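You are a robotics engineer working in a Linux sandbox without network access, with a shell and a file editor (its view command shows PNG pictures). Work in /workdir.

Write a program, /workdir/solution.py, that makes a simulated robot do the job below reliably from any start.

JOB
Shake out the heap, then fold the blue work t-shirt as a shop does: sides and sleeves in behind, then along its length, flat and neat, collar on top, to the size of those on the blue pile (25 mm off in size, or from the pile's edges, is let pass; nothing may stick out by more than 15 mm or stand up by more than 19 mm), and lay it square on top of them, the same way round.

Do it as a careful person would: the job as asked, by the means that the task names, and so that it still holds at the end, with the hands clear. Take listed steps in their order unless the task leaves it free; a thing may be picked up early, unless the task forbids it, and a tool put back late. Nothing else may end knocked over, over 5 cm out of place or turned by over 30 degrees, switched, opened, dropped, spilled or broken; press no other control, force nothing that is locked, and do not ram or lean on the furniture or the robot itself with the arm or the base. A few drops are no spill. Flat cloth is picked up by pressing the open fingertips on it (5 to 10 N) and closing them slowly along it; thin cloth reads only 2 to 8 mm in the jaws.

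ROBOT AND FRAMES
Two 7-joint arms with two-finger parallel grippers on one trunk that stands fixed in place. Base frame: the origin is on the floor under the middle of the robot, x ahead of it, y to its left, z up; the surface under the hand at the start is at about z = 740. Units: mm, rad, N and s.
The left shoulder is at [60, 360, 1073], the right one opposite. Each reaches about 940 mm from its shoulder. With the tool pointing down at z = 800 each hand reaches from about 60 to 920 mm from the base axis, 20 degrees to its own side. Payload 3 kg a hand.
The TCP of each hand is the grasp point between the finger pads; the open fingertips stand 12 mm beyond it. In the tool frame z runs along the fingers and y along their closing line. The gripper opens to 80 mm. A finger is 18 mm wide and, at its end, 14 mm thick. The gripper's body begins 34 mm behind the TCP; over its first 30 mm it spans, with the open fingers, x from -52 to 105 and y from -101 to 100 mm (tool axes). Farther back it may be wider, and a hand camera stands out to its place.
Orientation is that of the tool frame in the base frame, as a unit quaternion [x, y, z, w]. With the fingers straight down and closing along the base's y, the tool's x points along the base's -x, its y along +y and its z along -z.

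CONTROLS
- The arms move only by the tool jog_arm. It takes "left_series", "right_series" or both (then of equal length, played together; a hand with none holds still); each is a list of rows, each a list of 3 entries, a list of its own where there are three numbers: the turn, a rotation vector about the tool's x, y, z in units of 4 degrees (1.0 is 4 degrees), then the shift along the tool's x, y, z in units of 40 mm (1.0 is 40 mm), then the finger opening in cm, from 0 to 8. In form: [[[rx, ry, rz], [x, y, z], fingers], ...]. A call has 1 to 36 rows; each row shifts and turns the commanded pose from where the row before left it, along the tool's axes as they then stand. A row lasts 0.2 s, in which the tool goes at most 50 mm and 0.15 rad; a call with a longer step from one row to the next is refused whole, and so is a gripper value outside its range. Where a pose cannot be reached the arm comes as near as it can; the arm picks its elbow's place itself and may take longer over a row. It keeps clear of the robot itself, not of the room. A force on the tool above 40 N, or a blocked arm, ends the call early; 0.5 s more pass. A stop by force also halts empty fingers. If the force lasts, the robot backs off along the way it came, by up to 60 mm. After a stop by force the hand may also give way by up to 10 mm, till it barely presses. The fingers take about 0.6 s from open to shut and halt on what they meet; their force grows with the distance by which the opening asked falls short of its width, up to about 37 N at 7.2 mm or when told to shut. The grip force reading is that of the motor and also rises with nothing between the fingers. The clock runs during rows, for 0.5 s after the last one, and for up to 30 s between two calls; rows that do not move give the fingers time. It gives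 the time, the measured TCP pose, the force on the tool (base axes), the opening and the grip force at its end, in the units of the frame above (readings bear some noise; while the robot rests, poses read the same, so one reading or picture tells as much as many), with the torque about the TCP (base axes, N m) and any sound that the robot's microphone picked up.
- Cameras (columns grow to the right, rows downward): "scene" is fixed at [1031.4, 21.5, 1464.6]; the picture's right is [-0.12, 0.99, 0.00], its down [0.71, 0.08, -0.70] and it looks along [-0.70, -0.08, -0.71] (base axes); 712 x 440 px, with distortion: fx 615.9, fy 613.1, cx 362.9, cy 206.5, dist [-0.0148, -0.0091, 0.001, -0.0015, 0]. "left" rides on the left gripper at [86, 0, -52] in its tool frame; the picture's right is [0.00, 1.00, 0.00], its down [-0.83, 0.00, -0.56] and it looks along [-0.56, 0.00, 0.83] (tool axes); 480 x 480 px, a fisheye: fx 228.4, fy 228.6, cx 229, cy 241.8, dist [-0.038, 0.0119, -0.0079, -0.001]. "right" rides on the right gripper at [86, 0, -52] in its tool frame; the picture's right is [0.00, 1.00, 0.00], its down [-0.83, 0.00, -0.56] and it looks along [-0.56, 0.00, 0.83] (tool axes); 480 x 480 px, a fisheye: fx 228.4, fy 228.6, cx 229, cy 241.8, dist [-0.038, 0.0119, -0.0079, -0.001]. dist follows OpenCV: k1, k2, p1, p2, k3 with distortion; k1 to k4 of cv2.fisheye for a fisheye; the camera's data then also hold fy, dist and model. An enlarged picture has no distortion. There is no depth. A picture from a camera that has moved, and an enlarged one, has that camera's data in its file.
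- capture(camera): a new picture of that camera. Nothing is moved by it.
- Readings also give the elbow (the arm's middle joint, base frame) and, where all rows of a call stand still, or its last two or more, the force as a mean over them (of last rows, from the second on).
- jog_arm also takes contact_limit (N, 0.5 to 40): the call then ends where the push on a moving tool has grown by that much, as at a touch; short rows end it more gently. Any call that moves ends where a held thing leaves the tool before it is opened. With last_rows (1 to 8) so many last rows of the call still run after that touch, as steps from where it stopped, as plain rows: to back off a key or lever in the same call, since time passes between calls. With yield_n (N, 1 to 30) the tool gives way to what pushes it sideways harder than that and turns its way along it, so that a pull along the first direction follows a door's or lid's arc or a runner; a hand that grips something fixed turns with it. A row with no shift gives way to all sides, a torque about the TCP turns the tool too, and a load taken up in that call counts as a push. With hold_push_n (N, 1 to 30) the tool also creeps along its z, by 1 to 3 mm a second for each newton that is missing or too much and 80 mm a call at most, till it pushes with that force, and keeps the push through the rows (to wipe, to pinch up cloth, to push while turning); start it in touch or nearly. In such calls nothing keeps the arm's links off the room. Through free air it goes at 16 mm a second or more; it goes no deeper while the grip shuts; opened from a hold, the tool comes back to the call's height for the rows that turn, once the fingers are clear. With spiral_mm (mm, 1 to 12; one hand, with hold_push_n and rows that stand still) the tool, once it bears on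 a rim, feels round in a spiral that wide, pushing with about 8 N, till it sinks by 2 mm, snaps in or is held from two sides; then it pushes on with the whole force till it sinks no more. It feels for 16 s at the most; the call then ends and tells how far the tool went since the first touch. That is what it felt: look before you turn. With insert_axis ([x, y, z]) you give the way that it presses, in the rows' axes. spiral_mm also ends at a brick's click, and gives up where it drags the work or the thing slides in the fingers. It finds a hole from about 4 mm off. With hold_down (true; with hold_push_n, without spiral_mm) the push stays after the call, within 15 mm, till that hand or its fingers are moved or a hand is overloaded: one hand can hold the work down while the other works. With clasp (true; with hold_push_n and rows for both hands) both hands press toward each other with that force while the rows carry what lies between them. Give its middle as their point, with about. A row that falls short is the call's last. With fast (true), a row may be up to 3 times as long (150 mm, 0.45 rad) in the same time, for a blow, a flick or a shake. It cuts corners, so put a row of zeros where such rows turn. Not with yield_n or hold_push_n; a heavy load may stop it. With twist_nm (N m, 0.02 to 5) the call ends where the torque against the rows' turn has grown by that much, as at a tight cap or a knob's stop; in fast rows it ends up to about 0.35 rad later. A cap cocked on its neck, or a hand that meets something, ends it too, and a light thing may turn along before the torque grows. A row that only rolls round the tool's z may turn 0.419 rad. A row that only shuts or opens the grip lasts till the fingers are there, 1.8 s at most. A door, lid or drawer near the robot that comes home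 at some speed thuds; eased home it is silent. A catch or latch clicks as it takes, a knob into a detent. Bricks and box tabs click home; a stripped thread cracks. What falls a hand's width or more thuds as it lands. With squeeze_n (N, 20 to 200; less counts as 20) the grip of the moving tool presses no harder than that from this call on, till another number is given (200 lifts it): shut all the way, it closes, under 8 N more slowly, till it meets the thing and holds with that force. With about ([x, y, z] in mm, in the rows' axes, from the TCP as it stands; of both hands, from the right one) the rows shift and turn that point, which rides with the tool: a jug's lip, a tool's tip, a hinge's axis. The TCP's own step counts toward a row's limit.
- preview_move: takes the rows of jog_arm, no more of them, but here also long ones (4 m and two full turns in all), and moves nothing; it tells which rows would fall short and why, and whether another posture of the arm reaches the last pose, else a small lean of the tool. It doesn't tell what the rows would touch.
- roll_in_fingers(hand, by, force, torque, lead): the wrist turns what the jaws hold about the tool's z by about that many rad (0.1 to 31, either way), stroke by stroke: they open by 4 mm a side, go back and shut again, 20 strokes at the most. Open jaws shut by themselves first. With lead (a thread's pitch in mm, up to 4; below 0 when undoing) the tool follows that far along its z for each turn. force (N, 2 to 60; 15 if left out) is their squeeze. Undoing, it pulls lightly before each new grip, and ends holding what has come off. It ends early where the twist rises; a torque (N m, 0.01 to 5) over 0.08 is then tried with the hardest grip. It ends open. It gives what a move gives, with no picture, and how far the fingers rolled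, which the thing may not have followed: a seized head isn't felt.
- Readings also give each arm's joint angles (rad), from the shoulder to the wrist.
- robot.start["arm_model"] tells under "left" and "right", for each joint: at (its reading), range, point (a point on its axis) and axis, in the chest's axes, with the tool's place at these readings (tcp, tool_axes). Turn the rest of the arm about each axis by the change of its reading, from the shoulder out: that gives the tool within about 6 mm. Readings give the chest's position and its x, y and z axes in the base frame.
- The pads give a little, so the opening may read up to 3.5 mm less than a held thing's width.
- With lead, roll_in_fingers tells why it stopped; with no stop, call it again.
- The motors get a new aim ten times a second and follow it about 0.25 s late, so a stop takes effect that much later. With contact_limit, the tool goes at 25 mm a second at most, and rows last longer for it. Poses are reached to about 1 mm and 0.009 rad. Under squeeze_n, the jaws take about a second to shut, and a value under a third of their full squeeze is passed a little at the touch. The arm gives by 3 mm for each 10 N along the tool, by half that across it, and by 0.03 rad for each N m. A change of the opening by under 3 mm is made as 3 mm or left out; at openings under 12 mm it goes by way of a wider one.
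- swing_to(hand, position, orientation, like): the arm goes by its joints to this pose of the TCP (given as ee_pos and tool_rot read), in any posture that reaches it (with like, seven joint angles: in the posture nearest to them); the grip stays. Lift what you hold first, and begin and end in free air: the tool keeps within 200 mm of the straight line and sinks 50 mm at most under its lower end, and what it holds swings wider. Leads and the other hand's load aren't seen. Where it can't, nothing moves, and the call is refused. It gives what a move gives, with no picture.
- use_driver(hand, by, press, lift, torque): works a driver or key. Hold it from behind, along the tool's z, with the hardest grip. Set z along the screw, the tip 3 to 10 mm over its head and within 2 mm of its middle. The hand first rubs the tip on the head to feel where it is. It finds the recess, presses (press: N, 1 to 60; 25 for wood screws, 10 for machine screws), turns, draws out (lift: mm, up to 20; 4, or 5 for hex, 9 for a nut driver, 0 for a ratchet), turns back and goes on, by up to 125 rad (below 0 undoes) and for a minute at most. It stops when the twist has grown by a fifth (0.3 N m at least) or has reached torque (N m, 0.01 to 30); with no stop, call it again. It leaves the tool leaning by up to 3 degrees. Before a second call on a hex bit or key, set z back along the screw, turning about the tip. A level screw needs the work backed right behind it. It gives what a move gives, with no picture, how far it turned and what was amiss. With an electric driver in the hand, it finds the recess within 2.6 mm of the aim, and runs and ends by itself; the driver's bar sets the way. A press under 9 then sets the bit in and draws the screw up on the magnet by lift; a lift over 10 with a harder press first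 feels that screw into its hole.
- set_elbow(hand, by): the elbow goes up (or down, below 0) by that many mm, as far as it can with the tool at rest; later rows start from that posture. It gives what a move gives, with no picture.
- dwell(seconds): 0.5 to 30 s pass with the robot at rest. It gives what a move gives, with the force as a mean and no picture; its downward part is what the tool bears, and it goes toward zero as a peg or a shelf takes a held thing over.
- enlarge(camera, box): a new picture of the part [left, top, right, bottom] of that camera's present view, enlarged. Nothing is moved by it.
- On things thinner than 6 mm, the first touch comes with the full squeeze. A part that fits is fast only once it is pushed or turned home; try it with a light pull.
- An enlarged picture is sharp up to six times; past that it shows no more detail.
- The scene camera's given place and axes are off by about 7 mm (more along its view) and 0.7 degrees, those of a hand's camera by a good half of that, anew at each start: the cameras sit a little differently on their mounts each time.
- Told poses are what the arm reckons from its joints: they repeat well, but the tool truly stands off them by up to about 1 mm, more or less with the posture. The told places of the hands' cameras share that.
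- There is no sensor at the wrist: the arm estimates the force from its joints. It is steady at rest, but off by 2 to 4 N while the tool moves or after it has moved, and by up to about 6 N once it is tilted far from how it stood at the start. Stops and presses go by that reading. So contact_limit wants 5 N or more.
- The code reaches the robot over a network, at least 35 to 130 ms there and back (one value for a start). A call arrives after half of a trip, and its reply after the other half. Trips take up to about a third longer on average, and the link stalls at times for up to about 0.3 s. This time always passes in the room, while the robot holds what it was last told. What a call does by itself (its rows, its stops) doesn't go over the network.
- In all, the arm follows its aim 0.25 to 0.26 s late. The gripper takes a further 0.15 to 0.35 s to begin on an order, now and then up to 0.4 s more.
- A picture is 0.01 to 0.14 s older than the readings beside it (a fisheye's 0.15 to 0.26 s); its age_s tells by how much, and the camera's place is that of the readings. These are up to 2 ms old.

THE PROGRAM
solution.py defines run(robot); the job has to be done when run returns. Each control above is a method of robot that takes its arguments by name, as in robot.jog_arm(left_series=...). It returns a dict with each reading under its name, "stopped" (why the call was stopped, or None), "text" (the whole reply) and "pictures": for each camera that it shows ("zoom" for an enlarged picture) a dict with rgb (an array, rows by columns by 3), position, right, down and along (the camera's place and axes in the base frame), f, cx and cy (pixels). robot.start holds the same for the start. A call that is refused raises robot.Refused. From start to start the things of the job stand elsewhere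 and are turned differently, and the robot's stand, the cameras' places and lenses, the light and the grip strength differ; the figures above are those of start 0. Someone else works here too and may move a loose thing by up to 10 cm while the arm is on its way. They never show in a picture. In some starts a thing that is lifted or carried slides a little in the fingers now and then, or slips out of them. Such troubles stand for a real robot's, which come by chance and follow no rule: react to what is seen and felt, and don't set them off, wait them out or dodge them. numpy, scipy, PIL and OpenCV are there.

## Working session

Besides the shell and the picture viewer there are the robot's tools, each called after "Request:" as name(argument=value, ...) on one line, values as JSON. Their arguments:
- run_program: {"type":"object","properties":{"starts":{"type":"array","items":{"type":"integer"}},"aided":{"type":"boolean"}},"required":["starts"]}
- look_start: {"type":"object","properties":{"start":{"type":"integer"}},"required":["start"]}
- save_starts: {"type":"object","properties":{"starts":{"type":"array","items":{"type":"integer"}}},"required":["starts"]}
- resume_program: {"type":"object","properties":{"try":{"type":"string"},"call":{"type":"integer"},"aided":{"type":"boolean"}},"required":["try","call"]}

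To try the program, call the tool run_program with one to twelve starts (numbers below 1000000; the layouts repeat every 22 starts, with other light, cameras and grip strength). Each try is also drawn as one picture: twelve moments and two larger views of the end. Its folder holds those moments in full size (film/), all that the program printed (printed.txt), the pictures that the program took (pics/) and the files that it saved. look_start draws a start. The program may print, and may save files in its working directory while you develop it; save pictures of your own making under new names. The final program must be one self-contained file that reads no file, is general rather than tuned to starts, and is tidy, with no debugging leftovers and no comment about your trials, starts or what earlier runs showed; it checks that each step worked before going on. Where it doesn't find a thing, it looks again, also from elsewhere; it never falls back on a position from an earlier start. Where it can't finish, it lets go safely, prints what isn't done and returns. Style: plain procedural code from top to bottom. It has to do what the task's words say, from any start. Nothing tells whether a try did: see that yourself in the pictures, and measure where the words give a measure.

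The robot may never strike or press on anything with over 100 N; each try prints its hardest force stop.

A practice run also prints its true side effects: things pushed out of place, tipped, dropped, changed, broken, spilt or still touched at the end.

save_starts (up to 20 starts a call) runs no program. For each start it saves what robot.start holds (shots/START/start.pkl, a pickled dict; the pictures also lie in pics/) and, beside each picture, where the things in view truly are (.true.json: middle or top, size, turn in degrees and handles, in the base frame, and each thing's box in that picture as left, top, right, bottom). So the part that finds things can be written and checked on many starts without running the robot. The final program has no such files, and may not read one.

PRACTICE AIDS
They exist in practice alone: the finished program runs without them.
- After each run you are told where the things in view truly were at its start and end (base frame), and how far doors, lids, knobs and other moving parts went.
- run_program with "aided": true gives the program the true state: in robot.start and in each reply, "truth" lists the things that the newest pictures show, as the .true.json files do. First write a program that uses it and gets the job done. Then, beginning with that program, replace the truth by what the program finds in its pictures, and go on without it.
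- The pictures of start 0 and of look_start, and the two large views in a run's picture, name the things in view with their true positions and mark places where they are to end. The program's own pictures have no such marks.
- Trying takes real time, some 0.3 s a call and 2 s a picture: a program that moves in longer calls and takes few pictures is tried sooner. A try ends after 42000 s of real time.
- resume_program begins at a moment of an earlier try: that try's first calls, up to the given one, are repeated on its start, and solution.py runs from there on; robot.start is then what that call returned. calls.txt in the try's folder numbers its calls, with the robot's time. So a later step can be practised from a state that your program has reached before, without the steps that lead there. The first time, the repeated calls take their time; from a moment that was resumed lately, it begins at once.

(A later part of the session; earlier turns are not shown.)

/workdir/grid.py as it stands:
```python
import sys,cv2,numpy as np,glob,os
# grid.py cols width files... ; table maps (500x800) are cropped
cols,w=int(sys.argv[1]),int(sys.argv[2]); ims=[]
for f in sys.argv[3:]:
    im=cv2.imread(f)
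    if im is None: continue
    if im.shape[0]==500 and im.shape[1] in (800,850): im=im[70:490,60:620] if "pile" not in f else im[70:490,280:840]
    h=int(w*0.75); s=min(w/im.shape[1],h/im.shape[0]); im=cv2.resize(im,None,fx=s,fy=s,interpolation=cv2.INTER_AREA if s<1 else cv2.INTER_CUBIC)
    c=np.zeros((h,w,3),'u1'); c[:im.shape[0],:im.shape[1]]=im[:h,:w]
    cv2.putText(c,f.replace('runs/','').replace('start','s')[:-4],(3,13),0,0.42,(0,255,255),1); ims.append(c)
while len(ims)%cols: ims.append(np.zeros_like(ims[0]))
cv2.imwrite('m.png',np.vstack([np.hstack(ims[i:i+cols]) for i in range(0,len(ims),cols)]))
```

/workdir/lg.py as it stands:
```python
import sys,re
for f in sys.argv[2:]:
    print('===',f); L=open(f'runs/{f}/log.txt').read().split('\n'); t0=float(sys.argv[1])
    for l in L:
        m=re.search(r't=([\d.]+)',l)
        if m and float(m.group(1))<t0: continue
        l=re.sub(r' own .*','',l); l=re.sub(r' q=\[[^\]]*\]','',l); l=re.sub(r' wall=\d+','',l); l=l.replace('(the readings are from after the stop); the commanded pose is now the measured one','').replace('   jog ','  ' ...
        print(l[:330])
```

View /workdir/m.png

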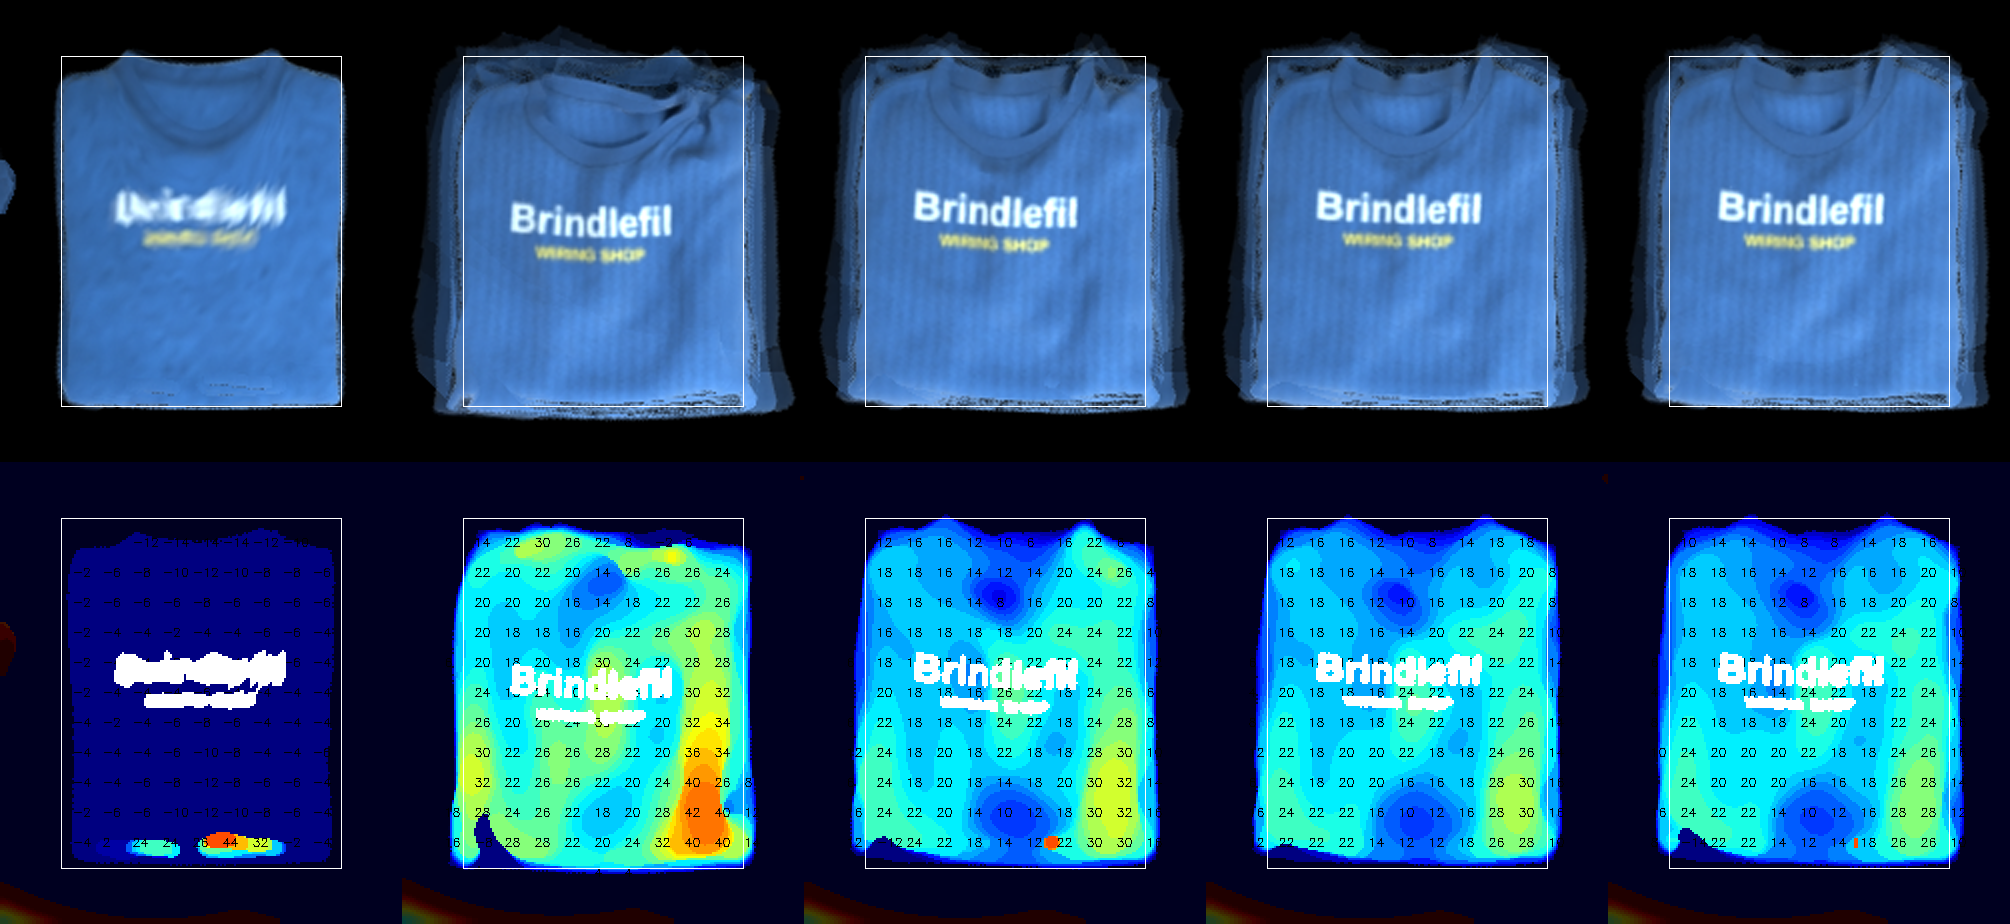

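View /workdir/runs/027_start8/film.png

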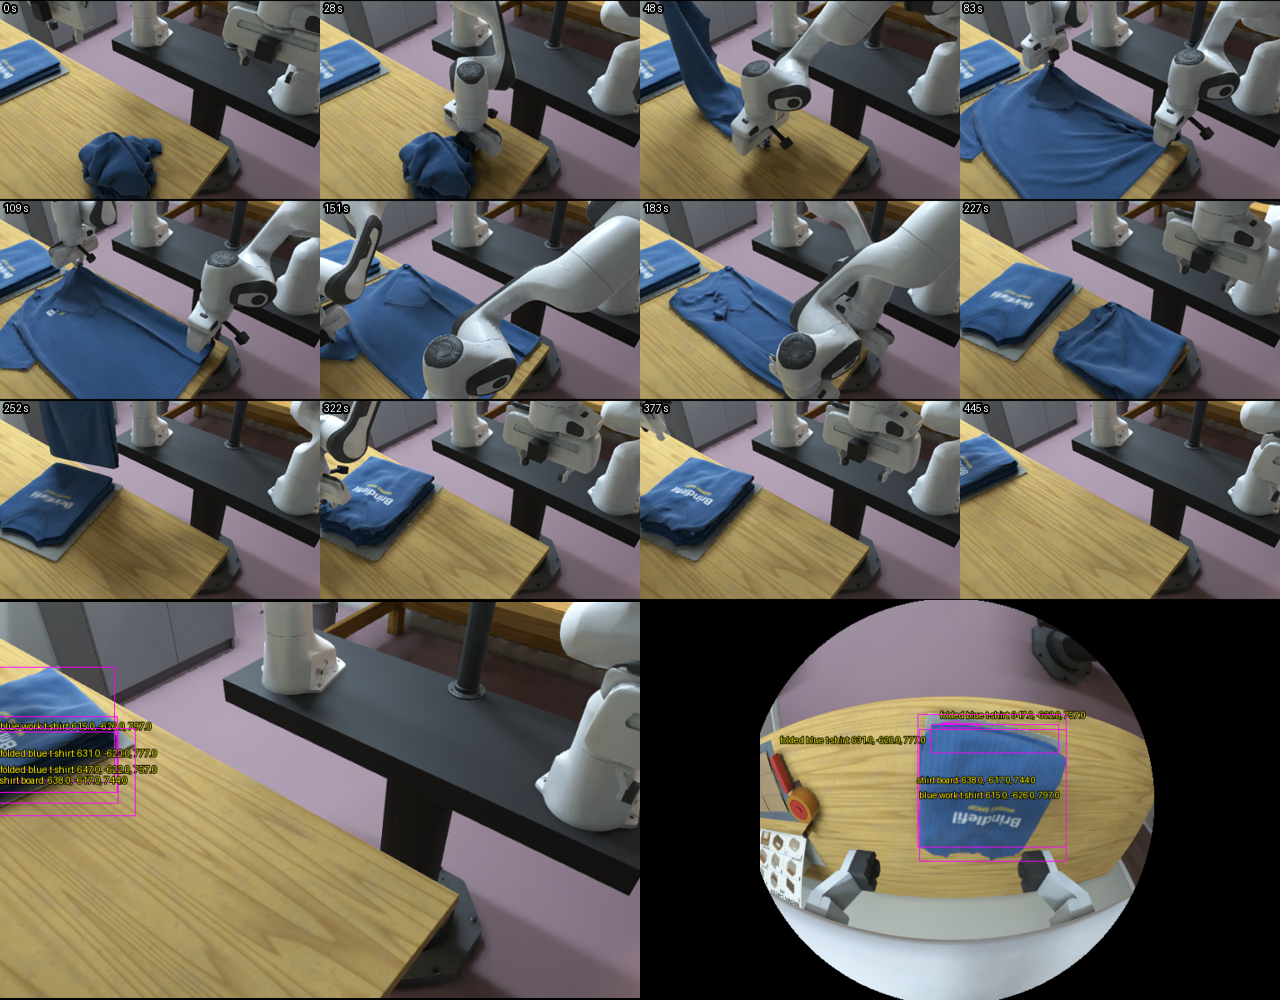

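```bash
cd /workdir && ls -d runs/* | wc -l; grep -l -iE "slipped|left the tool|leaves" runs/*/log.txt runs/*/printed.txt; grep -h -iE "slipped|left the tool|leaves|slid" runs/*/log.txt | cut -c1-100,300-600 | head -20; python3 lg.py 20 027_start15 | cut -c1-220 | head -150
```

```text
130
runs/012_start3/log.txt
runs/015_start3/log.txt
runs/016_start3/log.txt
runs/025_start3/log.txt
runs/026_start11/log.txt
runs/026_start5/log.txt
runs/027_start15/log.txt
runs/027_start19/log.txt
runs/027_start20/log.txt
runs/027_start15/printed.txt
   jog t=161.8 rows=8 | r [530, -64, 765] err=[3, 4, 9] 1.2deg F=[2, 1, 5] w=22.1 q=[0.9, 0.6, -0.3,
   jog t=168.5 rows=0 | r [522, -54, 763] err=[4, 4, 3] 1.0deg F=[0, 0, 5] w=16.6 q=[0.9, 0.6, -0.3,
   jog t=175.0 rows=0 | l [668, 148, 759] err=[0, -2, -1] 0.5deg F=[1, 1, 5] w=15.4 q=[0.3, 0.8, 0.1ed pose is now the measured one
   jog t=180.7 rows=0 | r [354, 156, 756] err=[5, 1, -4] 0.4deg F=[1, 2, 4] w=22.7 q=[0.8, 0.7, 0.3,pose is now the measured one
   jog t=234.2 rows=0 | l [344, -100, 760] err=[3, 1, -2] 0.4deg F=[-1, 1, 6] w=15.4 q=[-1.3, -0.8, nded pose is now the measured one
   jog t=183.2 rows=0 | r [345, 198, 756] err=[2, 0, -4] 0.2deg F=[-1, 0, 3] w=11.2 q=[-1.3, -1.0, 2anded pose is now the measured one
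   jog t=31.8 rows=24 | r [501, -39, 1543] err=[1, -39, 1] 3.0deg F=[0, -1, -3] w=0.0 q=[0.4, -0.0, 
[!! setback stopped in row 18 (right hand): the held thing left the tool; the commanded pose is now 
   jog t=234.2 rows=0 | l [355, -111, 761] err=[0, 3, -1] 0.7deg F=[-1, -1, 5] w=17.0 q=[-1.2, -0.9,ded pose is now the measured one
   jog t=232.4 rows=0 | l [355, -106, 760] err=[1, 3, -2] 0.4deg F=[-1, 1, 4] w=16.8 q=[-1.2, -0.9, mmanded pose is now the measured one
=== 027_start15
  t=27.4 rows=0 | r [459,32,755] err=[1,1,-16] 0.4deg F=[-1,-1,6] w=8.4 
[pinched] t=27.4
  t=31.8 rows=24 | r [501,-39,1543] err=[1,-39,1] 3.0deg F=[0,-1,-3] w=0.0 !! stopped in row 18 (right hand): the held thing left the tool; the commanded pose is now the measured one
[!! setback stopped in row 18 (right hand): the held thing left the tool; the commanded pose is now the measured one setback] t=31.8
  t=34.0 rows=4 | l [449,479,1053] err=[0,0,0] 0.0deg F=[0,0,0] w=60.0 | r [501,-39,1542] err=[0,0,-1] 0.0deg F=[-2,0,-3] w=59.7 
  t=35.1 rows=2 | l [449,479,1113] err=[0,0,0] 0.3deg F=[1,0,0] w=60.0 | r [503,-38,1602] err=[2,1,-1] 0.5deg F=[-1,0,-7] w=59.7 
  t=36.9 rows=6 | l [449,480,1082] err=[-1,0,0] 0.5deg F=[2,1,1] w=80.2 
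  t=40.8 rows=12 | r [453,-698,1082] err=[3,2,0] 0.4deg F=[1,0,-2] w=77.5 
  t=42.5 rows=5 | l [451,479,1052] err=[1,-1,0] 0.5deg F=[1,1,0] w=80.2 
  t=45.7 rows=9 | r [603,-62,1083] err=[2,-2,1] 0.2deg F=[0,0,-2] w=77.5 
[sleeve?] t=45.7 fit=[-57.2,95.3,9.9] miss=11.3
[sleeve?] t=45.7 fit=[-42.2,133.4,-36.6] miss=10.9
  t=49.3 rows=14 | r [554,104,912] err=[1,1,0] 0.4deg F=[0,1,-1] w=59.7 
[close] t=49.3 off=6.2
  t=51.2 rows=5 | r [553,104,772] err=[0,1,0] 0.4deg F=[-1,0,0] w=59.7 
  t=55.0 rows=0 | r [554,104,758] err=[1,1,-13] 0.3deg F=[0,-1,8] w=6.8 
[pinched] t=55.0
  t=62.2 rows=32 | r [502,-4,1536] err=[2,-4,-6] 0.5deg F=[-1,1,-6] w=6.5 
[hang] t=62.2
  t=66.4 rows=17 | r [500,-560,1221] err=[0,0,-1] 0.3deg F=[0,0,-3] w=6.5 | l [561,21,1041] err=[1,1,-1] 0.5deg F=[0,0,1] w=80.2 
[!! setback the shirt is not in view setback] t=66.4
  t=68.6 rows=4 | l [561,21,1041] err=[0,0,0] 0.0deg F=[0,0,1] w=60.0 
  t=69.7 rows=2 | l [560,20,1052] err=[0,0,0] 0.3deg F=[1,-1,0] w=60.0 
  t=72.5 rows=7 | l [454,480,1084] err=[4,0,2] 0.5deg F=[0,0,-1] w=80.2 
  t=77.5 rows=21 | r [637,-88,864] err=[-1,2,2] 0.5deg F=[2,1,-4] w=6.1 
  t=80.5 rows=4 | l [452,481,1084] err=[-1,1,-1] 0.0deg F=[2,0,0] w=60.0 | r [637,-88,864] err=[0,0,0] 0.2deg F=[1,1,-4] w=60.4 
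  t=81.5 rows=2 | l [450,480,1142] err=[0,0,0] 0.3deg F=[2,0,0] w=60.0 | r [639,-90,922] err=[1,0,0] 0.3deg F=[0,0,-3] w=60.4 
  t=83.3 rows=3 | l [450,480,1082] err=[0,0,0] 0.4deg F=[0,0,1] w=80.2 
  t=86.5 rows=9 | r [451,-700,1081] err=[1,0,-1] 0.3deg F=[0,0,-1] w=80.2 
  t=88.1 rows=5 | l [450,479,1051] err=[0,-1,-1] 0.5deg F=[0,-1,0] w=80.2 
  t=91.3 rows=9 | r [601,-60,1080] err=[0,0,-2] 0.2deg F=[0,1,-1] w=80.2 
[sleeve?] t=91.3 fit=[428.0,451.9,-56.0] miss=10.3
[sleeve?] t=91.3 fit=[417.2,-614.2,55.3] miss=9.7
  t=93.1 rows=4 | r [413,-74,912] err=[-1,-1,0] 0.3deg F=[1,0,-1] w=60.0 
[close] t=93.1 off=1.0
  t=95.0 rows=5 | r [415,-73,771] err=[1,0,0] 0.3deg F=[-1,1,-2] w=60.0 
  t=100.4 rows=0 | r [416,-72,754] err=[2,1,-17] 0.6deg F=[0,1,9] w=8.0 
[pinched] t=100.4
  t=106.1 rows=24 | r [503,2,1537] err=[3,2,-5] 0.5deg F=[-2,-1,-6] w=6.8 
[hang] t=106.1
  t=110.3 rows=17 | r [501,-561,1223] err=[1,-1,1] 0.3deg F=[1,0,-3] w=6.1 | l [562,21,1043] err=[2,1,1] 0.4deg F=[1,2,0] w=80.2 
[!! setback the shirt is not in view setback] t=110.3
  t=112.5 rows=4 | l [562,21,1043] err=[0,0,0] 0.2deg F=[1,1,1] w=60.0 
  t=113.5 rows=2 | l [562,21,1054] err=[0,-1,1] 0.2deg F=[0,1,0] w=60.0 
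  t=115.7 rows=7 | l [450,482,1083] err=[0,2,1] 0.3deg F=[0,0,0] w=80.2 
  t=121.4 rows=21 | r [636,-90,860] err=[-2,0,-2] 0.5deg F=[0,0,-2] w=5.7 
  t=123.4 rows=4 | l [451,480,1084] err=[1,-1,1] 0.4deg F=[1,-1,0] w=60.0 | r [636,-90,860] err=[0,0,0] 0.3deg F=[0,1,-3] w=60.0 
  t=125.2 rows=2 | l [451,480,1142] err=[1,0,0] 0.3deg F=[1,1,1] w=60.0 | r [638,-89,921] err=[0,1,-1] 0.4deg F=[-1,0,-1] w=60.0 
  t=127.0 rows=3 | l [449,481,1082] err=[-1,1,0] 0.3deg F=[1,0,0] w=80.2 
  t=130.2 rows=9 | r [450,-699,1083] err=[0,1,1] 0.2deg F=[0,0,-2] w=80.2 
  t=132.5 rows=5 | l [450,479,1052] err=[0,-1,0] 0.4deg F=[0,1,1] w=80.2 
  t=135.0 rows=9 | r [601,-59,1081] err=[0,1,-1] 0.3deg F=[2,1,-2] w=80.2 
[sleeve?] t=135.0 fit=[741.6,384.2,-89.3] miss=10.7
[sleeve?] t=135.0 fit=[352.4,378.6,-82.2] miss=13.0
  t=139.4 rows=14 | r [755,-41,912] err=[-1,-1,0] 0.3deg F=[-1,1,-2] w=60.0 
[close] t=139.4 off=27.4
  t=143.2 rows=15 | r [601,-62,1082] err=[0,-2,0] 0.3deg F=[0,1,-1] w=78.3 
[sleeve?] t=143.2 fit=[740.1,384.3,-89.3] miss=10.7
[sleeve?] t=143.2 fit=[349.9,377.5,-81.9] miss=13.0
  t=146.9 rows=14 | r [756,-41,911] err=[1,0,-1] 0.2deg F=[2,0,-1] w=60.0 
[close] t=146.9 off=26.7
  t=150.8 rows=15 | r [601,-59,1083] err=[0,1,1] 0.4deg F=[-1,-1,-1] w=80.2 
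[sleeve?] t=150.8 fit=[487.7,-609.3,98.0] miss=11.2
[sleeve?] t=150.8 fit=[341.5,373.9,-81.1] miss=13.0
  t=154.4 rows=14 | r [754,-40,911] err=[-1,1,-1] 0.4deg F=[1,1,-2] w=60.0 
[close] t=154.4 off=26.7
  t=156.4 rows=5 | r [756,-41,772] err=[1,0,1] 0.2deg F=[0,-1,-2] w=60.0 
  t=162.4 rows=0 | r [757,-41,754] err=[2,0,-17] 0.2deg F=[-1,0,9] w=3.8 
[pinched] t=162.4
  t=169.7 rows=32 | r [498,6,1536] err=[-2,6,-6] 0.4deg F=[-2,-2,-5] w=3.0 
[hang] t=169.7
  t=173.9 rows=17 | r [501,-560,1222] err=[1,0,0] 0.2deg F=[-1,0,-3] w=3.0 | l [558,19,1043] err=[-2,-1,1] 0.2deg F=[1,0,1] w=80.2 
[!! setback the shirt is not in view setback] t=173.9
  t=176.1 rows=4 | l [558,20,1043] err=[0,1,0] 0.0deg F=[1,0,1] w=60.0 
  t=177.1 rows=2 | l [558,19,1053] err=[0,0,0] 0.2deg F=[1,1,0] w=60.0 
  t=179.9 rows=7 | l [453,479,1083] err=[3,-1,1] 0.3deg F=[0,1,0] w=80.2 
  t=185.5 rows=21 | r [638,-92,860] err=[0,-2,-2] 0.2deg F=[-1,1,-2] w=3.0 
  t=188.3 rows=4 | l [452,480,1084] err=[-1,1,0] 0.2deg F=[0,-1,1] w=60.0 | r [638,-91,860] err=[0,1,0] 0.1deg F=[0,1,-1] w=60.4 
  t=189.4 rows=2 | l [450,480,1142] err=[0,0,0] 0.4deg F=[1,0,0] w=60.0 | r [638,-90,922] err=[0,0,0] 0.2deg F=[0,0,-2] w=60.4 
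  t=191.1 rows=3 | l [450,480,1082] err=[0,0,0] 0.7deg F=[0,0,0] w=80.2 
  t=194.3 rows=9 | r [452,-699,1083] err=[2,1,1] 0.2deg F=[1,0,-3] w=80.2 
  t=195.9 rows=5 | l [450,480,1051] err=[0,0,-1] 0.7deg F=[0,0,1] w=80.2 
  t=199.6 rows=9 | r [601,-61,1082] err=[0,-1,0] 0.3deg F=[-1,0,-2] w=80.2 
[sleeve?] t=199.6 fit=[400.3,-570.2,90.9] miss=11.5
[sleeve?] t=199.6 fit=[643.6,468.4,-116.5] miss=8.4
  t=201.3 rows=4 | r [414,-45,912] err=[0,-1,0] 0.2deg F=[2,1,-4] w=59.7 
[close] t=201.3 off=1.4
  t=203.2 rows=5 | r [415,-44,770] err=[0,0,-1] 0.1deg F=[0,1,-3] w=59.7 
  t=212.6 rows=0 | r [415,-44,755] err=[0,0,-16] 0.4deg F=[1,0,6] w=6.8 
[pinched] t=212.6
  t=218.8 rows=24 | r [505,2,1537] err=[5,2,-5] 0.4deg F=[-2,-2,-5] w=6.5 
[hang] t=218.8
  t=223.2 rows=17 | r [500,-560,1221] err=[0,0,-1] 0.3deg F=[0,0,-5] w=6.5 | l [564,20,1042] err=[4,0,0] 0.4deg F=[1,1,0] w=80.2 
[tail] t=223.2 end=[576.2,-199.2] out=[-0.2,1.0]
  t=225.5 rows=7 | l [580,-218,763] err=[1,1,2] 0.2deg F=[1,1,1] w=50.2 
  t=233.7 rows=0 | l [581,-220,759] err=[1,-1,-2] 0.3deg F=[-1,1,9] w=2.7 
[pinched] t=233.7
  t=238.8 rows=22 | l [365,110,967] err=[-3,0,-5] 0.3deg F=[0,0,0] w=1.9 | r [346,-450,812] err=[-2,0,0] 0.6deg F=[0,1,-4] w=6.5 
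  t=241.1 rows=4 | r [347,-451,813] err=[-1,-1,1] 0.5deg F=[0,1,-5] w=54.7 
  t=242.3 rows=3 | r [347,-451,963] err=[-1,-1,1] 0.4deg F=[2,0,-2] w=54.7 
  t=247.1 rows=0 | r [681,-230,1042] err=[0,0,0] 0.0deg F=[-1,0,-2] w=54.7 
  t=248.3 rows=3 | r [681,-230,1042] err=[0,0,0] 0.1deg F=[-1,0,-2] w=79.4 
[third] t=248.3 fit=[105.8,246.2,-64.5] miss=15.1
  t=249.7 rows=3 | l [368,70,812] err=[0,0,0] 0.3deg F=[1,1,0] w=1.9 
[!! setback no shoulder came to lie flat setback] t=249.7
  t=251.9 rows=4 | l [368,70,813] err=[1,0,0] 0.0deg F=[1,0,0] w=60.0 | r [681,-230,1042] err=[0,0,0] 0.0deg F=[0,0,-2] w=59.7 
  t=253.0 rows=2 | l [369,71,872] err=[2,0,0] 0.4deg F=[1,0,0] w=60.0 | r [681,-230,1102] err=[1,-1,-1] 0.1deg F=[0,0,-2] w=59.7 
  t=255.5 rows=9 | l [449,480,1081] err=[-1,0,-1] 0.4deg F=[1,0,-1] w=80.2 
  t=258.1 rows=8 | r [450,-701,1083] err=[0,-1,1] 0.4deg F=[0,0,-2] w=79.8 
  t=259.3 rows=3 | l [450,480,1082] err=[0,0,0] 0.2deg F=[0,0,0] w=80.2 
  t=260.6 rows=3 | r [451,-699,1082] err=[1,1,0] 0.3deg F=[0,0,-1] w=79.8 
[end] t=260.6
```

```bash
cd /workdir && ls runs/027_start15/d*.png && python3 grid.py 6 330 runs/027_start15/d0[3-9]*.png runs/027_start15/d[12]*.png
```

```text
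runs/027_start15/d01_pile.png
runs/027_start15/d02_pile.png
runs/027_start15/d03_heap.png
runs/027_start15/d04_close.png
runs/027_start15/d05_setback_scene.png
runs/027_start15/d06_heap.png
runs/027_start15/d07_close.png
runs/027_start15/d08_setback_scene.png
runs/027_start15/d09_heap.png
runs/027_start15/d10_close.png
runs/027_start15/d11_setback_scene.png
runs/027_start15/d12_heap.png
runs/027_start15/d13_close.png
runs/027_start15/d14_heap.png
runs/027_start15/d15_close.png
runs/027_start15/d16_heap.png
runs/027_start15/d17_close.png
runs/027_start15/d18_setback_scene.png
runs/027_start15/d19_heap.png
runs/027_start15/d20_close.png
runs/027_start15/d21_tail.png
runs/027_start15/d22_third.png
runs/027_start15/d23_setback_scene.png
```

View /workdir/m.png

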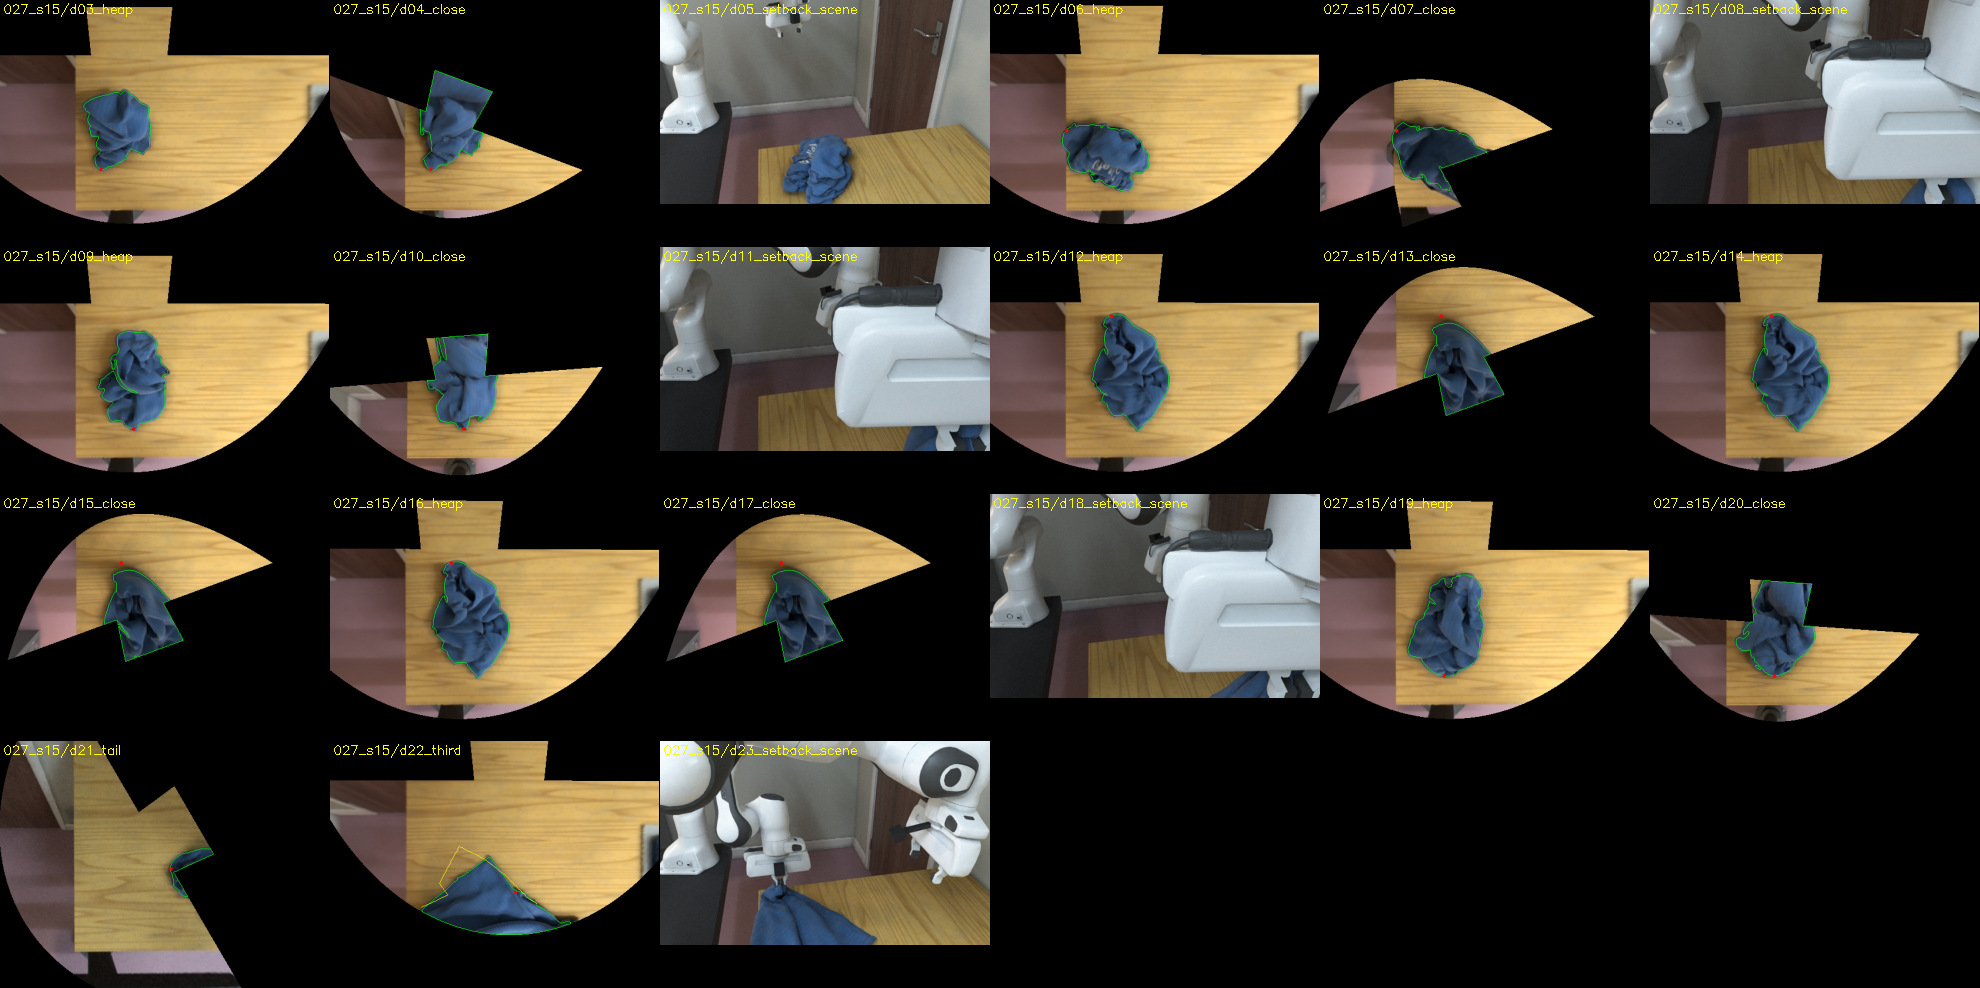

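```bash
cd /workdir && python3 lg.py 228 027_start0 | head -24; for s in 8 20 4 19; do grep -B3 "^\[pinched" runs/027_start$s/log.txt | tail -4 | sed -e 's/ q=\[[^]]*\]//g' | cut -c1-330; done; grep -E "^\[(pinched|hang|third|tail)" runs/027_start15/log.txt | cut -c1-260; grep -hE "^\[(third|tail)" runs/02[567]_start*/log.txt | sed -e 's/ own.*//'; python3 grid.py 3 660 runs/027_start0/d1[89]*.png runs/027_start0/d20*.png runs/027_start8/d1[89]*.png runs/027_start8/d20*.png
```

```text
=== 027_start0
  t=228.8 rows=2 | r [561,-480,1053] err=[1,0,1] 0.4deg F=[0,0,0] w=80.0 
  t=230.8 rows=6 | l [622,13,1050] err=[1,1,-2] 0.5deg F=[0,-1,-2] w=80.0 
[packet] t=230.8 size=[358.5,289.3] widths=[289.3,287.7,286.8,288.8,289.2,290.4,292.7,297.6] mids=[140.2,141.7,143.7,144.1,145.8,145.8,145.5,143.3] up=-93.7
[ends] t=230.8 lengths=[322.6,333.4] left=[432.6,-83.7] right=[646.4,-94.4]
  t=232.6 rows=3 | l [420,200,1051] err=[0,0,-1] 1.0deg F=[-1,-1,-1] w=80.0 
  t=234.8 rows=8 | l [428,-82,762] err=[-3,4,0] 0.4deg F=[-2,5,8] w=69.0 | r [647,-97,762] err=[-2,0,0] 0.8deg F=[-3,-2,8] w=69.8 
  t=239.5 rows=0 | l [430,-82,760] err=[-1,4,-2] 0.9deg F=[0,2,10] w=9.0 | r [647,-96,759] err=[-2,1,-3] 0.3deg F=[-2,0,9] w=2.0 
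[pinched] t=239.5
  t=245.7 rows=28 | l [318,-409,1114] err=[0,1,-4] 0.4deg F=[-1,0,-1] w=7.4 | r [415,-602,1118] err=[1,1,0] 0.5deg F=[0,0,0] w=2.0 
[over] t=245.7
  t=250.9 rows=22 | l [591,-275,818] err=[0,0,4] 0.3deg F=[-1,0,3] w=7.4 | r [687,-468,814] err=[1,-1,1] 0.6deg F=[-1,0,2] w=2.0 
[down] t=250.9
  t=252.6 rows=4 | l [591,-274,815] err=[0,1,2] 0.4deg F=[-2,0,0] w=29.6 | r [687,-468,814] err=[1,-1,1] 0.2deg F=[-1,-1,1] w=29.6 
  t=254.2 rows=4 | l [631,-254,935] err=[0,1,2] 0.4deg F=[0,2,1] w=29.6 | r [727,-448,934] err=[1,-1,1] 0.2deg F=[-1,-1,0] w=30.0 
  t=256.1 rows=6 | l [480,249,1082] err=[0,-1,0] 0.3deg F=[1,0,1] w=79.6 
  t=258.1 rows=7 | r [498,-371,1001] err=[0,-1,-1] 0.3deg F=[-1,-1,0] w=80.0 
  t=259.4 rows=3 | r [549,-440,1003] err=[0,0,1] 0.3deg F=[0,-1,1] w=80.0 
  t=260.8 rows=4 | r [576,-550,1002] err=[-1,0,0] 0.4deg F=[0,-1,1] w=80.0 
  t=262.2 rows=4 | r [709,-466,1002] err=[1,1,0] 0.3deg F=[-1,-1,1] w=80.0 
  t=263.4 rows=3 | r [693,-403,1002] err=[0,-1,0] 0.3deg F=[-1,-1,0] w=80.0 
  t=264.8 rows=4 | r [622,-315,1002] err=[0,0,0] 0.3deg F=[-1,-1,0] w=80.0 
[smooth] t=264.8 base=43.0 top=62.0 median=30.0 shorts=[39.7,9.5] shift=[-20.1,31.7] box=[-196.0,-148.0,174.0,172.0] true=[([539,-420,777],27.0),([547,-419,757],24.0)]
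[!! setback the shirt is bunched up setback] t=264.8
   jog t=239.1 rows=3 | l [421, 202, 1052] err=[1, 2, 0] 0.4deg F=[1, 0, 1] w=79.7 
   jog t=241.3 rows=8 | l [421, -22, 762] err=[-1, 0, 0] 0.2deg F=[0, 0, 2] w=69.5 | r [639, -26, 763] err=[-1, 0, 1] 0.7deg F=[-2, 0, 7] w=69.7 
   jog t=245.6 rows=0 | l [423, -21, 760] err=[1, 1, -2] 0.3deg F=[2, 1, 9] w=7.7 | r [639, -24, 760] err=[-1, 2, -2] 0.5deg F=[1, 2, 9] w=8.3 
[pinched] t=245.6 wall=2730 own [[476, -30, 776], [605, -27, 750], [546, 62, 762], [580, 52, 745]] neck [544, -46, 751] top 793.0 open 0.26
   jog t=228.4 rows=8 | l [355, -106, 762] err=[1, 2, 0] 0.3deg F=[0, 2, 7] w=69.3 | r [572, -108, 762] err=[-1, 1, 0] 0.4deg F=[0, -2, 0] w=69.3 
   jog t=232.4 rows=0 | l [355, -106, 760] err=[1, 3, -2] 0.4deg F=[-1, 1, 4] w=16.8 | r [571, -106, 760] err=[-1, 3, -2] 0.6deg F=[0, -4, 3] w=16.1 !! stopped in row 6 (right hand): the held thing left the tool; the commanded pose is now the measured one
   jog t=233.9 rows=0 | l [356, -105, 761] err=[0, 0, 1] 0.2deg F=[-1, 2, 9] w=8.8 | r [571, -104, 762] err=[0, 1, 1] 0.4deg F=[0, -2, 8] w=6.6 
[pinched] t=233.9 wall=2669 own [[415, -109, 766], [548, -98, 749], [443, -39, 749], [532, -31, 745]] neck [453, -128, 749] top 783.0 open 0.26
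   jog t=220.4 rows=4 | l [419, 201, 1053] err=[-1, 1, 1] 0.5deg F=[0, -1, -1] w=79.8 
   jog t=222.7 rows=8 | l [392, -169, 762] err=[-1, 2, 0] 0.5deg F=[0, 3, 5] w=69.1 | r [612, -169, 763] err=[1, 2, 1] 0.3deg F=[2, 1, 0] w=69.5 
   jog t=228.9 rows=0 | l [392, -169, 761] err=[-1, 2, -1] 0.8deg F=[-1, 3, 9] w=8.0 | r [612, -166, 761] err=[0, 4, -1] 0.5deg F=[-2, 2, 8] w=9.9 
[pinched] t=228.9 wall=2637 own [[454, -168, 766], [570, -163, 761], [484, -95, 756], [577, -89, 745]] neck [490, -190, 748] top 792.0 open 0.26
   jog t=230.5 rows=8 | l [354, -112, 763] err=[-1, 2, 1] 0.4deg F=[-2, 2, 9] w=69.1 | r [575, -121, 763] err=[2, -1, 1] 0.7deg F=[0, -1, 4] w=70.1 
   jog t=234.2 rows=0 | l [355, -111, 761] err=[0, 3, -1] 0.7deg F=[-1, -1, 5] w=17.0 | r [574, -118, 761] err=[2, 2, -1] 0.6deg F=[1, 0, 4] w=15.7 !! stopped in row 6 (left hand): the held thing left the tool; the commanded pose is now the measured one
   jog t=236.1 rows=0 | l [356, -111, 763] err=[1, 0, 3] 0.4deg F=[2, 3, 10] w=7.7 | r [575, -117, 760] err=[0, 1, 0] 0.3deg F=[0, 1, 8] w=8.2 
[pinched] t=236.1 wall=2683 own [[412, -114, 771], [533, -99, 749], [427, -45, 752], [529, -29, 745]] neck [459, -138, 754] top 778.0 open 0.26
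[pinched] t=27.4 wall=246 own [[566, 77, 744], [599, -27, 742], [444, 43, 757], [636, 54, 741]] neck [552, -130, 744] top 884.0 open 0.11
[pinched] t=55.0 wall=503 own [[572, -6, 742], [407, -66, 747], [551, 104, 743], [417, -82, 741]] neck [473, 28, 746] top 856.0 open 0.14
[hang] t=62.2 wall=653 own [[497, 51, 844], [523, -66, 1050], [509, 2, 1523], [521, 125, 954]] neck [559, -35, 1272] top 1555.0 open 0.07
[pinched] t=100.4 wall=1261 own [[465, -71, 742], [458, -127, 742], [657, -115, 788], [564, 19, 741]] neck [598, -158, 805] top 853.0 open 0.16
[hang] t=106.1 wall=1354 own [[518, 9, 1434], [511, 24, 1482], [466, -3, 1011], [442, 28, 989]] neck [509, -14, 935] top 1572.0 open 0.07
[pinched] t=162.4 wall=1776 own [[655, -91, 788], [676, -69, 777], [421, -99, 759], [456, -32, 747]] neck [487, -45, 742] top 831.0 open 0.19
[hang] t=169.7 wall=1881 own [[566, -23, 1300], [542, 66, 1459], [453, 103, 1020], [545, 112, 943]] neck [517, 90, 922] top 1565.0 open 0.07
[pinched] t=212.6 wall=2361 own [[569, -169, 773], [734, -142, 754], [554, 25, 745], [437, -74, 741]] neck [532, -53, 741] top 868.0 open 0.18
[hang] t=218.8 wall=2448 own [[565, -35, 1039], [580, 5, 843], [475, 106, 971], [516, 7, 1494]] neck [445, 3, 1274] top 1551.0 open 0.1
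[tail] t=223.2 wall=2507 end=[576.2, -199.2] out=[-0.2, 1.0] own [[553, -509, 743], [562, -204, 742], [402, -333, 748], [498, -552, 1167]] neck [462, -547, 939] top 1231.0 open 0.21
[pinched] t=233.7 wall=2665 own [[553, -510, 743], [589, -208, 741], [402, -333, 748], [498, -551, 1167]] neck [462, -546, 939] top 1231.0 open 0.21
[third] t=248.3 wall=2859 fit=[105.8, 246.2, -64.5] miss=15.1 own [[607, -150, 744], [404, 88, 839], [538, -76, 745], [349, -453, 765]] neck [424, -295, 749] top 969.0 open 0.35
[tail] t=36.5 wall=562 end=[592.3, -49.4] out=[0.2, 1.0]
[third] t=52.4 wall=979 fit=[1065.6, 100.1, -136.2] miss=7.0
[tail] t=35.4 wall=594 end=[630.8, -119.2] out=[0.4, 0.9]
[third] t=50.9 wall=1003 fit=[1011.1, 56.8, -135.7] miss=5.2
[tail] t=36.9 wall=632 end=[645.0, -35.1] out=[0.3, 1.0]
[third] t=53.7 wall=1052 fit=[1007.4, 157.0, -135.0] miss=3.3
[tail] t=37.3 wall=604 end=[557.2, -145.2] out=[0.0, 1.0]
[third] t=53.0 wall=997 fit=[1023.3, 5.4, -135.9] miss=5.9
[tail] t=36.9 wall=597 end=[600.4, -31.3] out=[-0.1, 1.0]
[third] t=53.7 wall=1015 fit=[1038.7, 168.6, -136.9] miss=4.2
[tail] t=38.7 wall=592 end=[625.3, 36.7] out=[0.0, 1.0]
[third] t=56.4 wall=1022 fit=[1059.0, 219.0, -134.2] miss=3.7
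[tail] t=36.9 wall=536 end=[599.0, -51.3] out=[0.1, 1.0]
[third] t=62.4 wall=1116 fit=[185.0, 125.9, -46.9] miss=4.4
[tail] t=29.5 wall=423 end=[580.0, -61.3] out=[0.1, 1.0]
[third] t=49.8 wall=931 fit=[94.3, 126.6, -47.5] miss=6.1
[tail] t=36.6 wall=589 end=[604.0, -129.2] out=[0.1, 1.0]
[third] t=52.7 wall=979 fit=[71.6, 65.7, -47.2] miss=5.5
[tail] t=36.7 wall=536 end=[562.5, -137.2] out=[0.1, 1.0]
[third] t=57.5 wall=1019 fit=[150.0, 26.5, -48.2] miss=4.5
[tail] t=36.1 wall=500 end=[585.7, -37.3] out=[0.1, 1.0]
[third] t=53.3 wall=910 fit=[60.8, 189.6, -46.8] miss=4.9
[tail] t=38.5 wall=545 end=[572.4, 34.8] out=[-0.0, 1.0]
[third] t=62.8 wall=1136 fit=[182.5, 213.0, -46.7] miss=4.4
[tail] t=35.8 wall=447 end=[684.4, -75.2] out=[0.2, 1.0]
[third] t=53.0 wall=811 fit=[168.0, 114.4, -45.1] miss=5.8
[tail] t=223.2 wall=2507 end=[576.2, -199.2] out=[-0.2, 1.0]
[third] t=248.3 wall=2859 fit=[105.8, 246.2, -64.5] miss=15.1
[tail] t=35.7 wall=502 end=[613.0, -105.2] out=[-0.1, 1.0]
[third] t=56.3 wall=946 fit=[75.2, 63.7, -47.9] miss=7.7
[tail] t=35.5 wall=504 end=[592.1, -25.4] out=[0.2, 1.0]
[third] t=57.2 wall=1012 fit=[88.1, 188.0, -47.5] miss=5.0
[tail] t=35.5 wall=460 end=[566.8, -137.2] out=[0.2, 1.0]
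[third] t=52.1 wall=785 fit=[131.3, 21.5, -46.5] miss=6.4
[tail] t=37.5 wall=451 end=[583.7, 38.7] out=[0.0, 1.0]
[third] t=60.0 wall=921 fit=[200.2, 233.2, -49.1] miss=3.3
```

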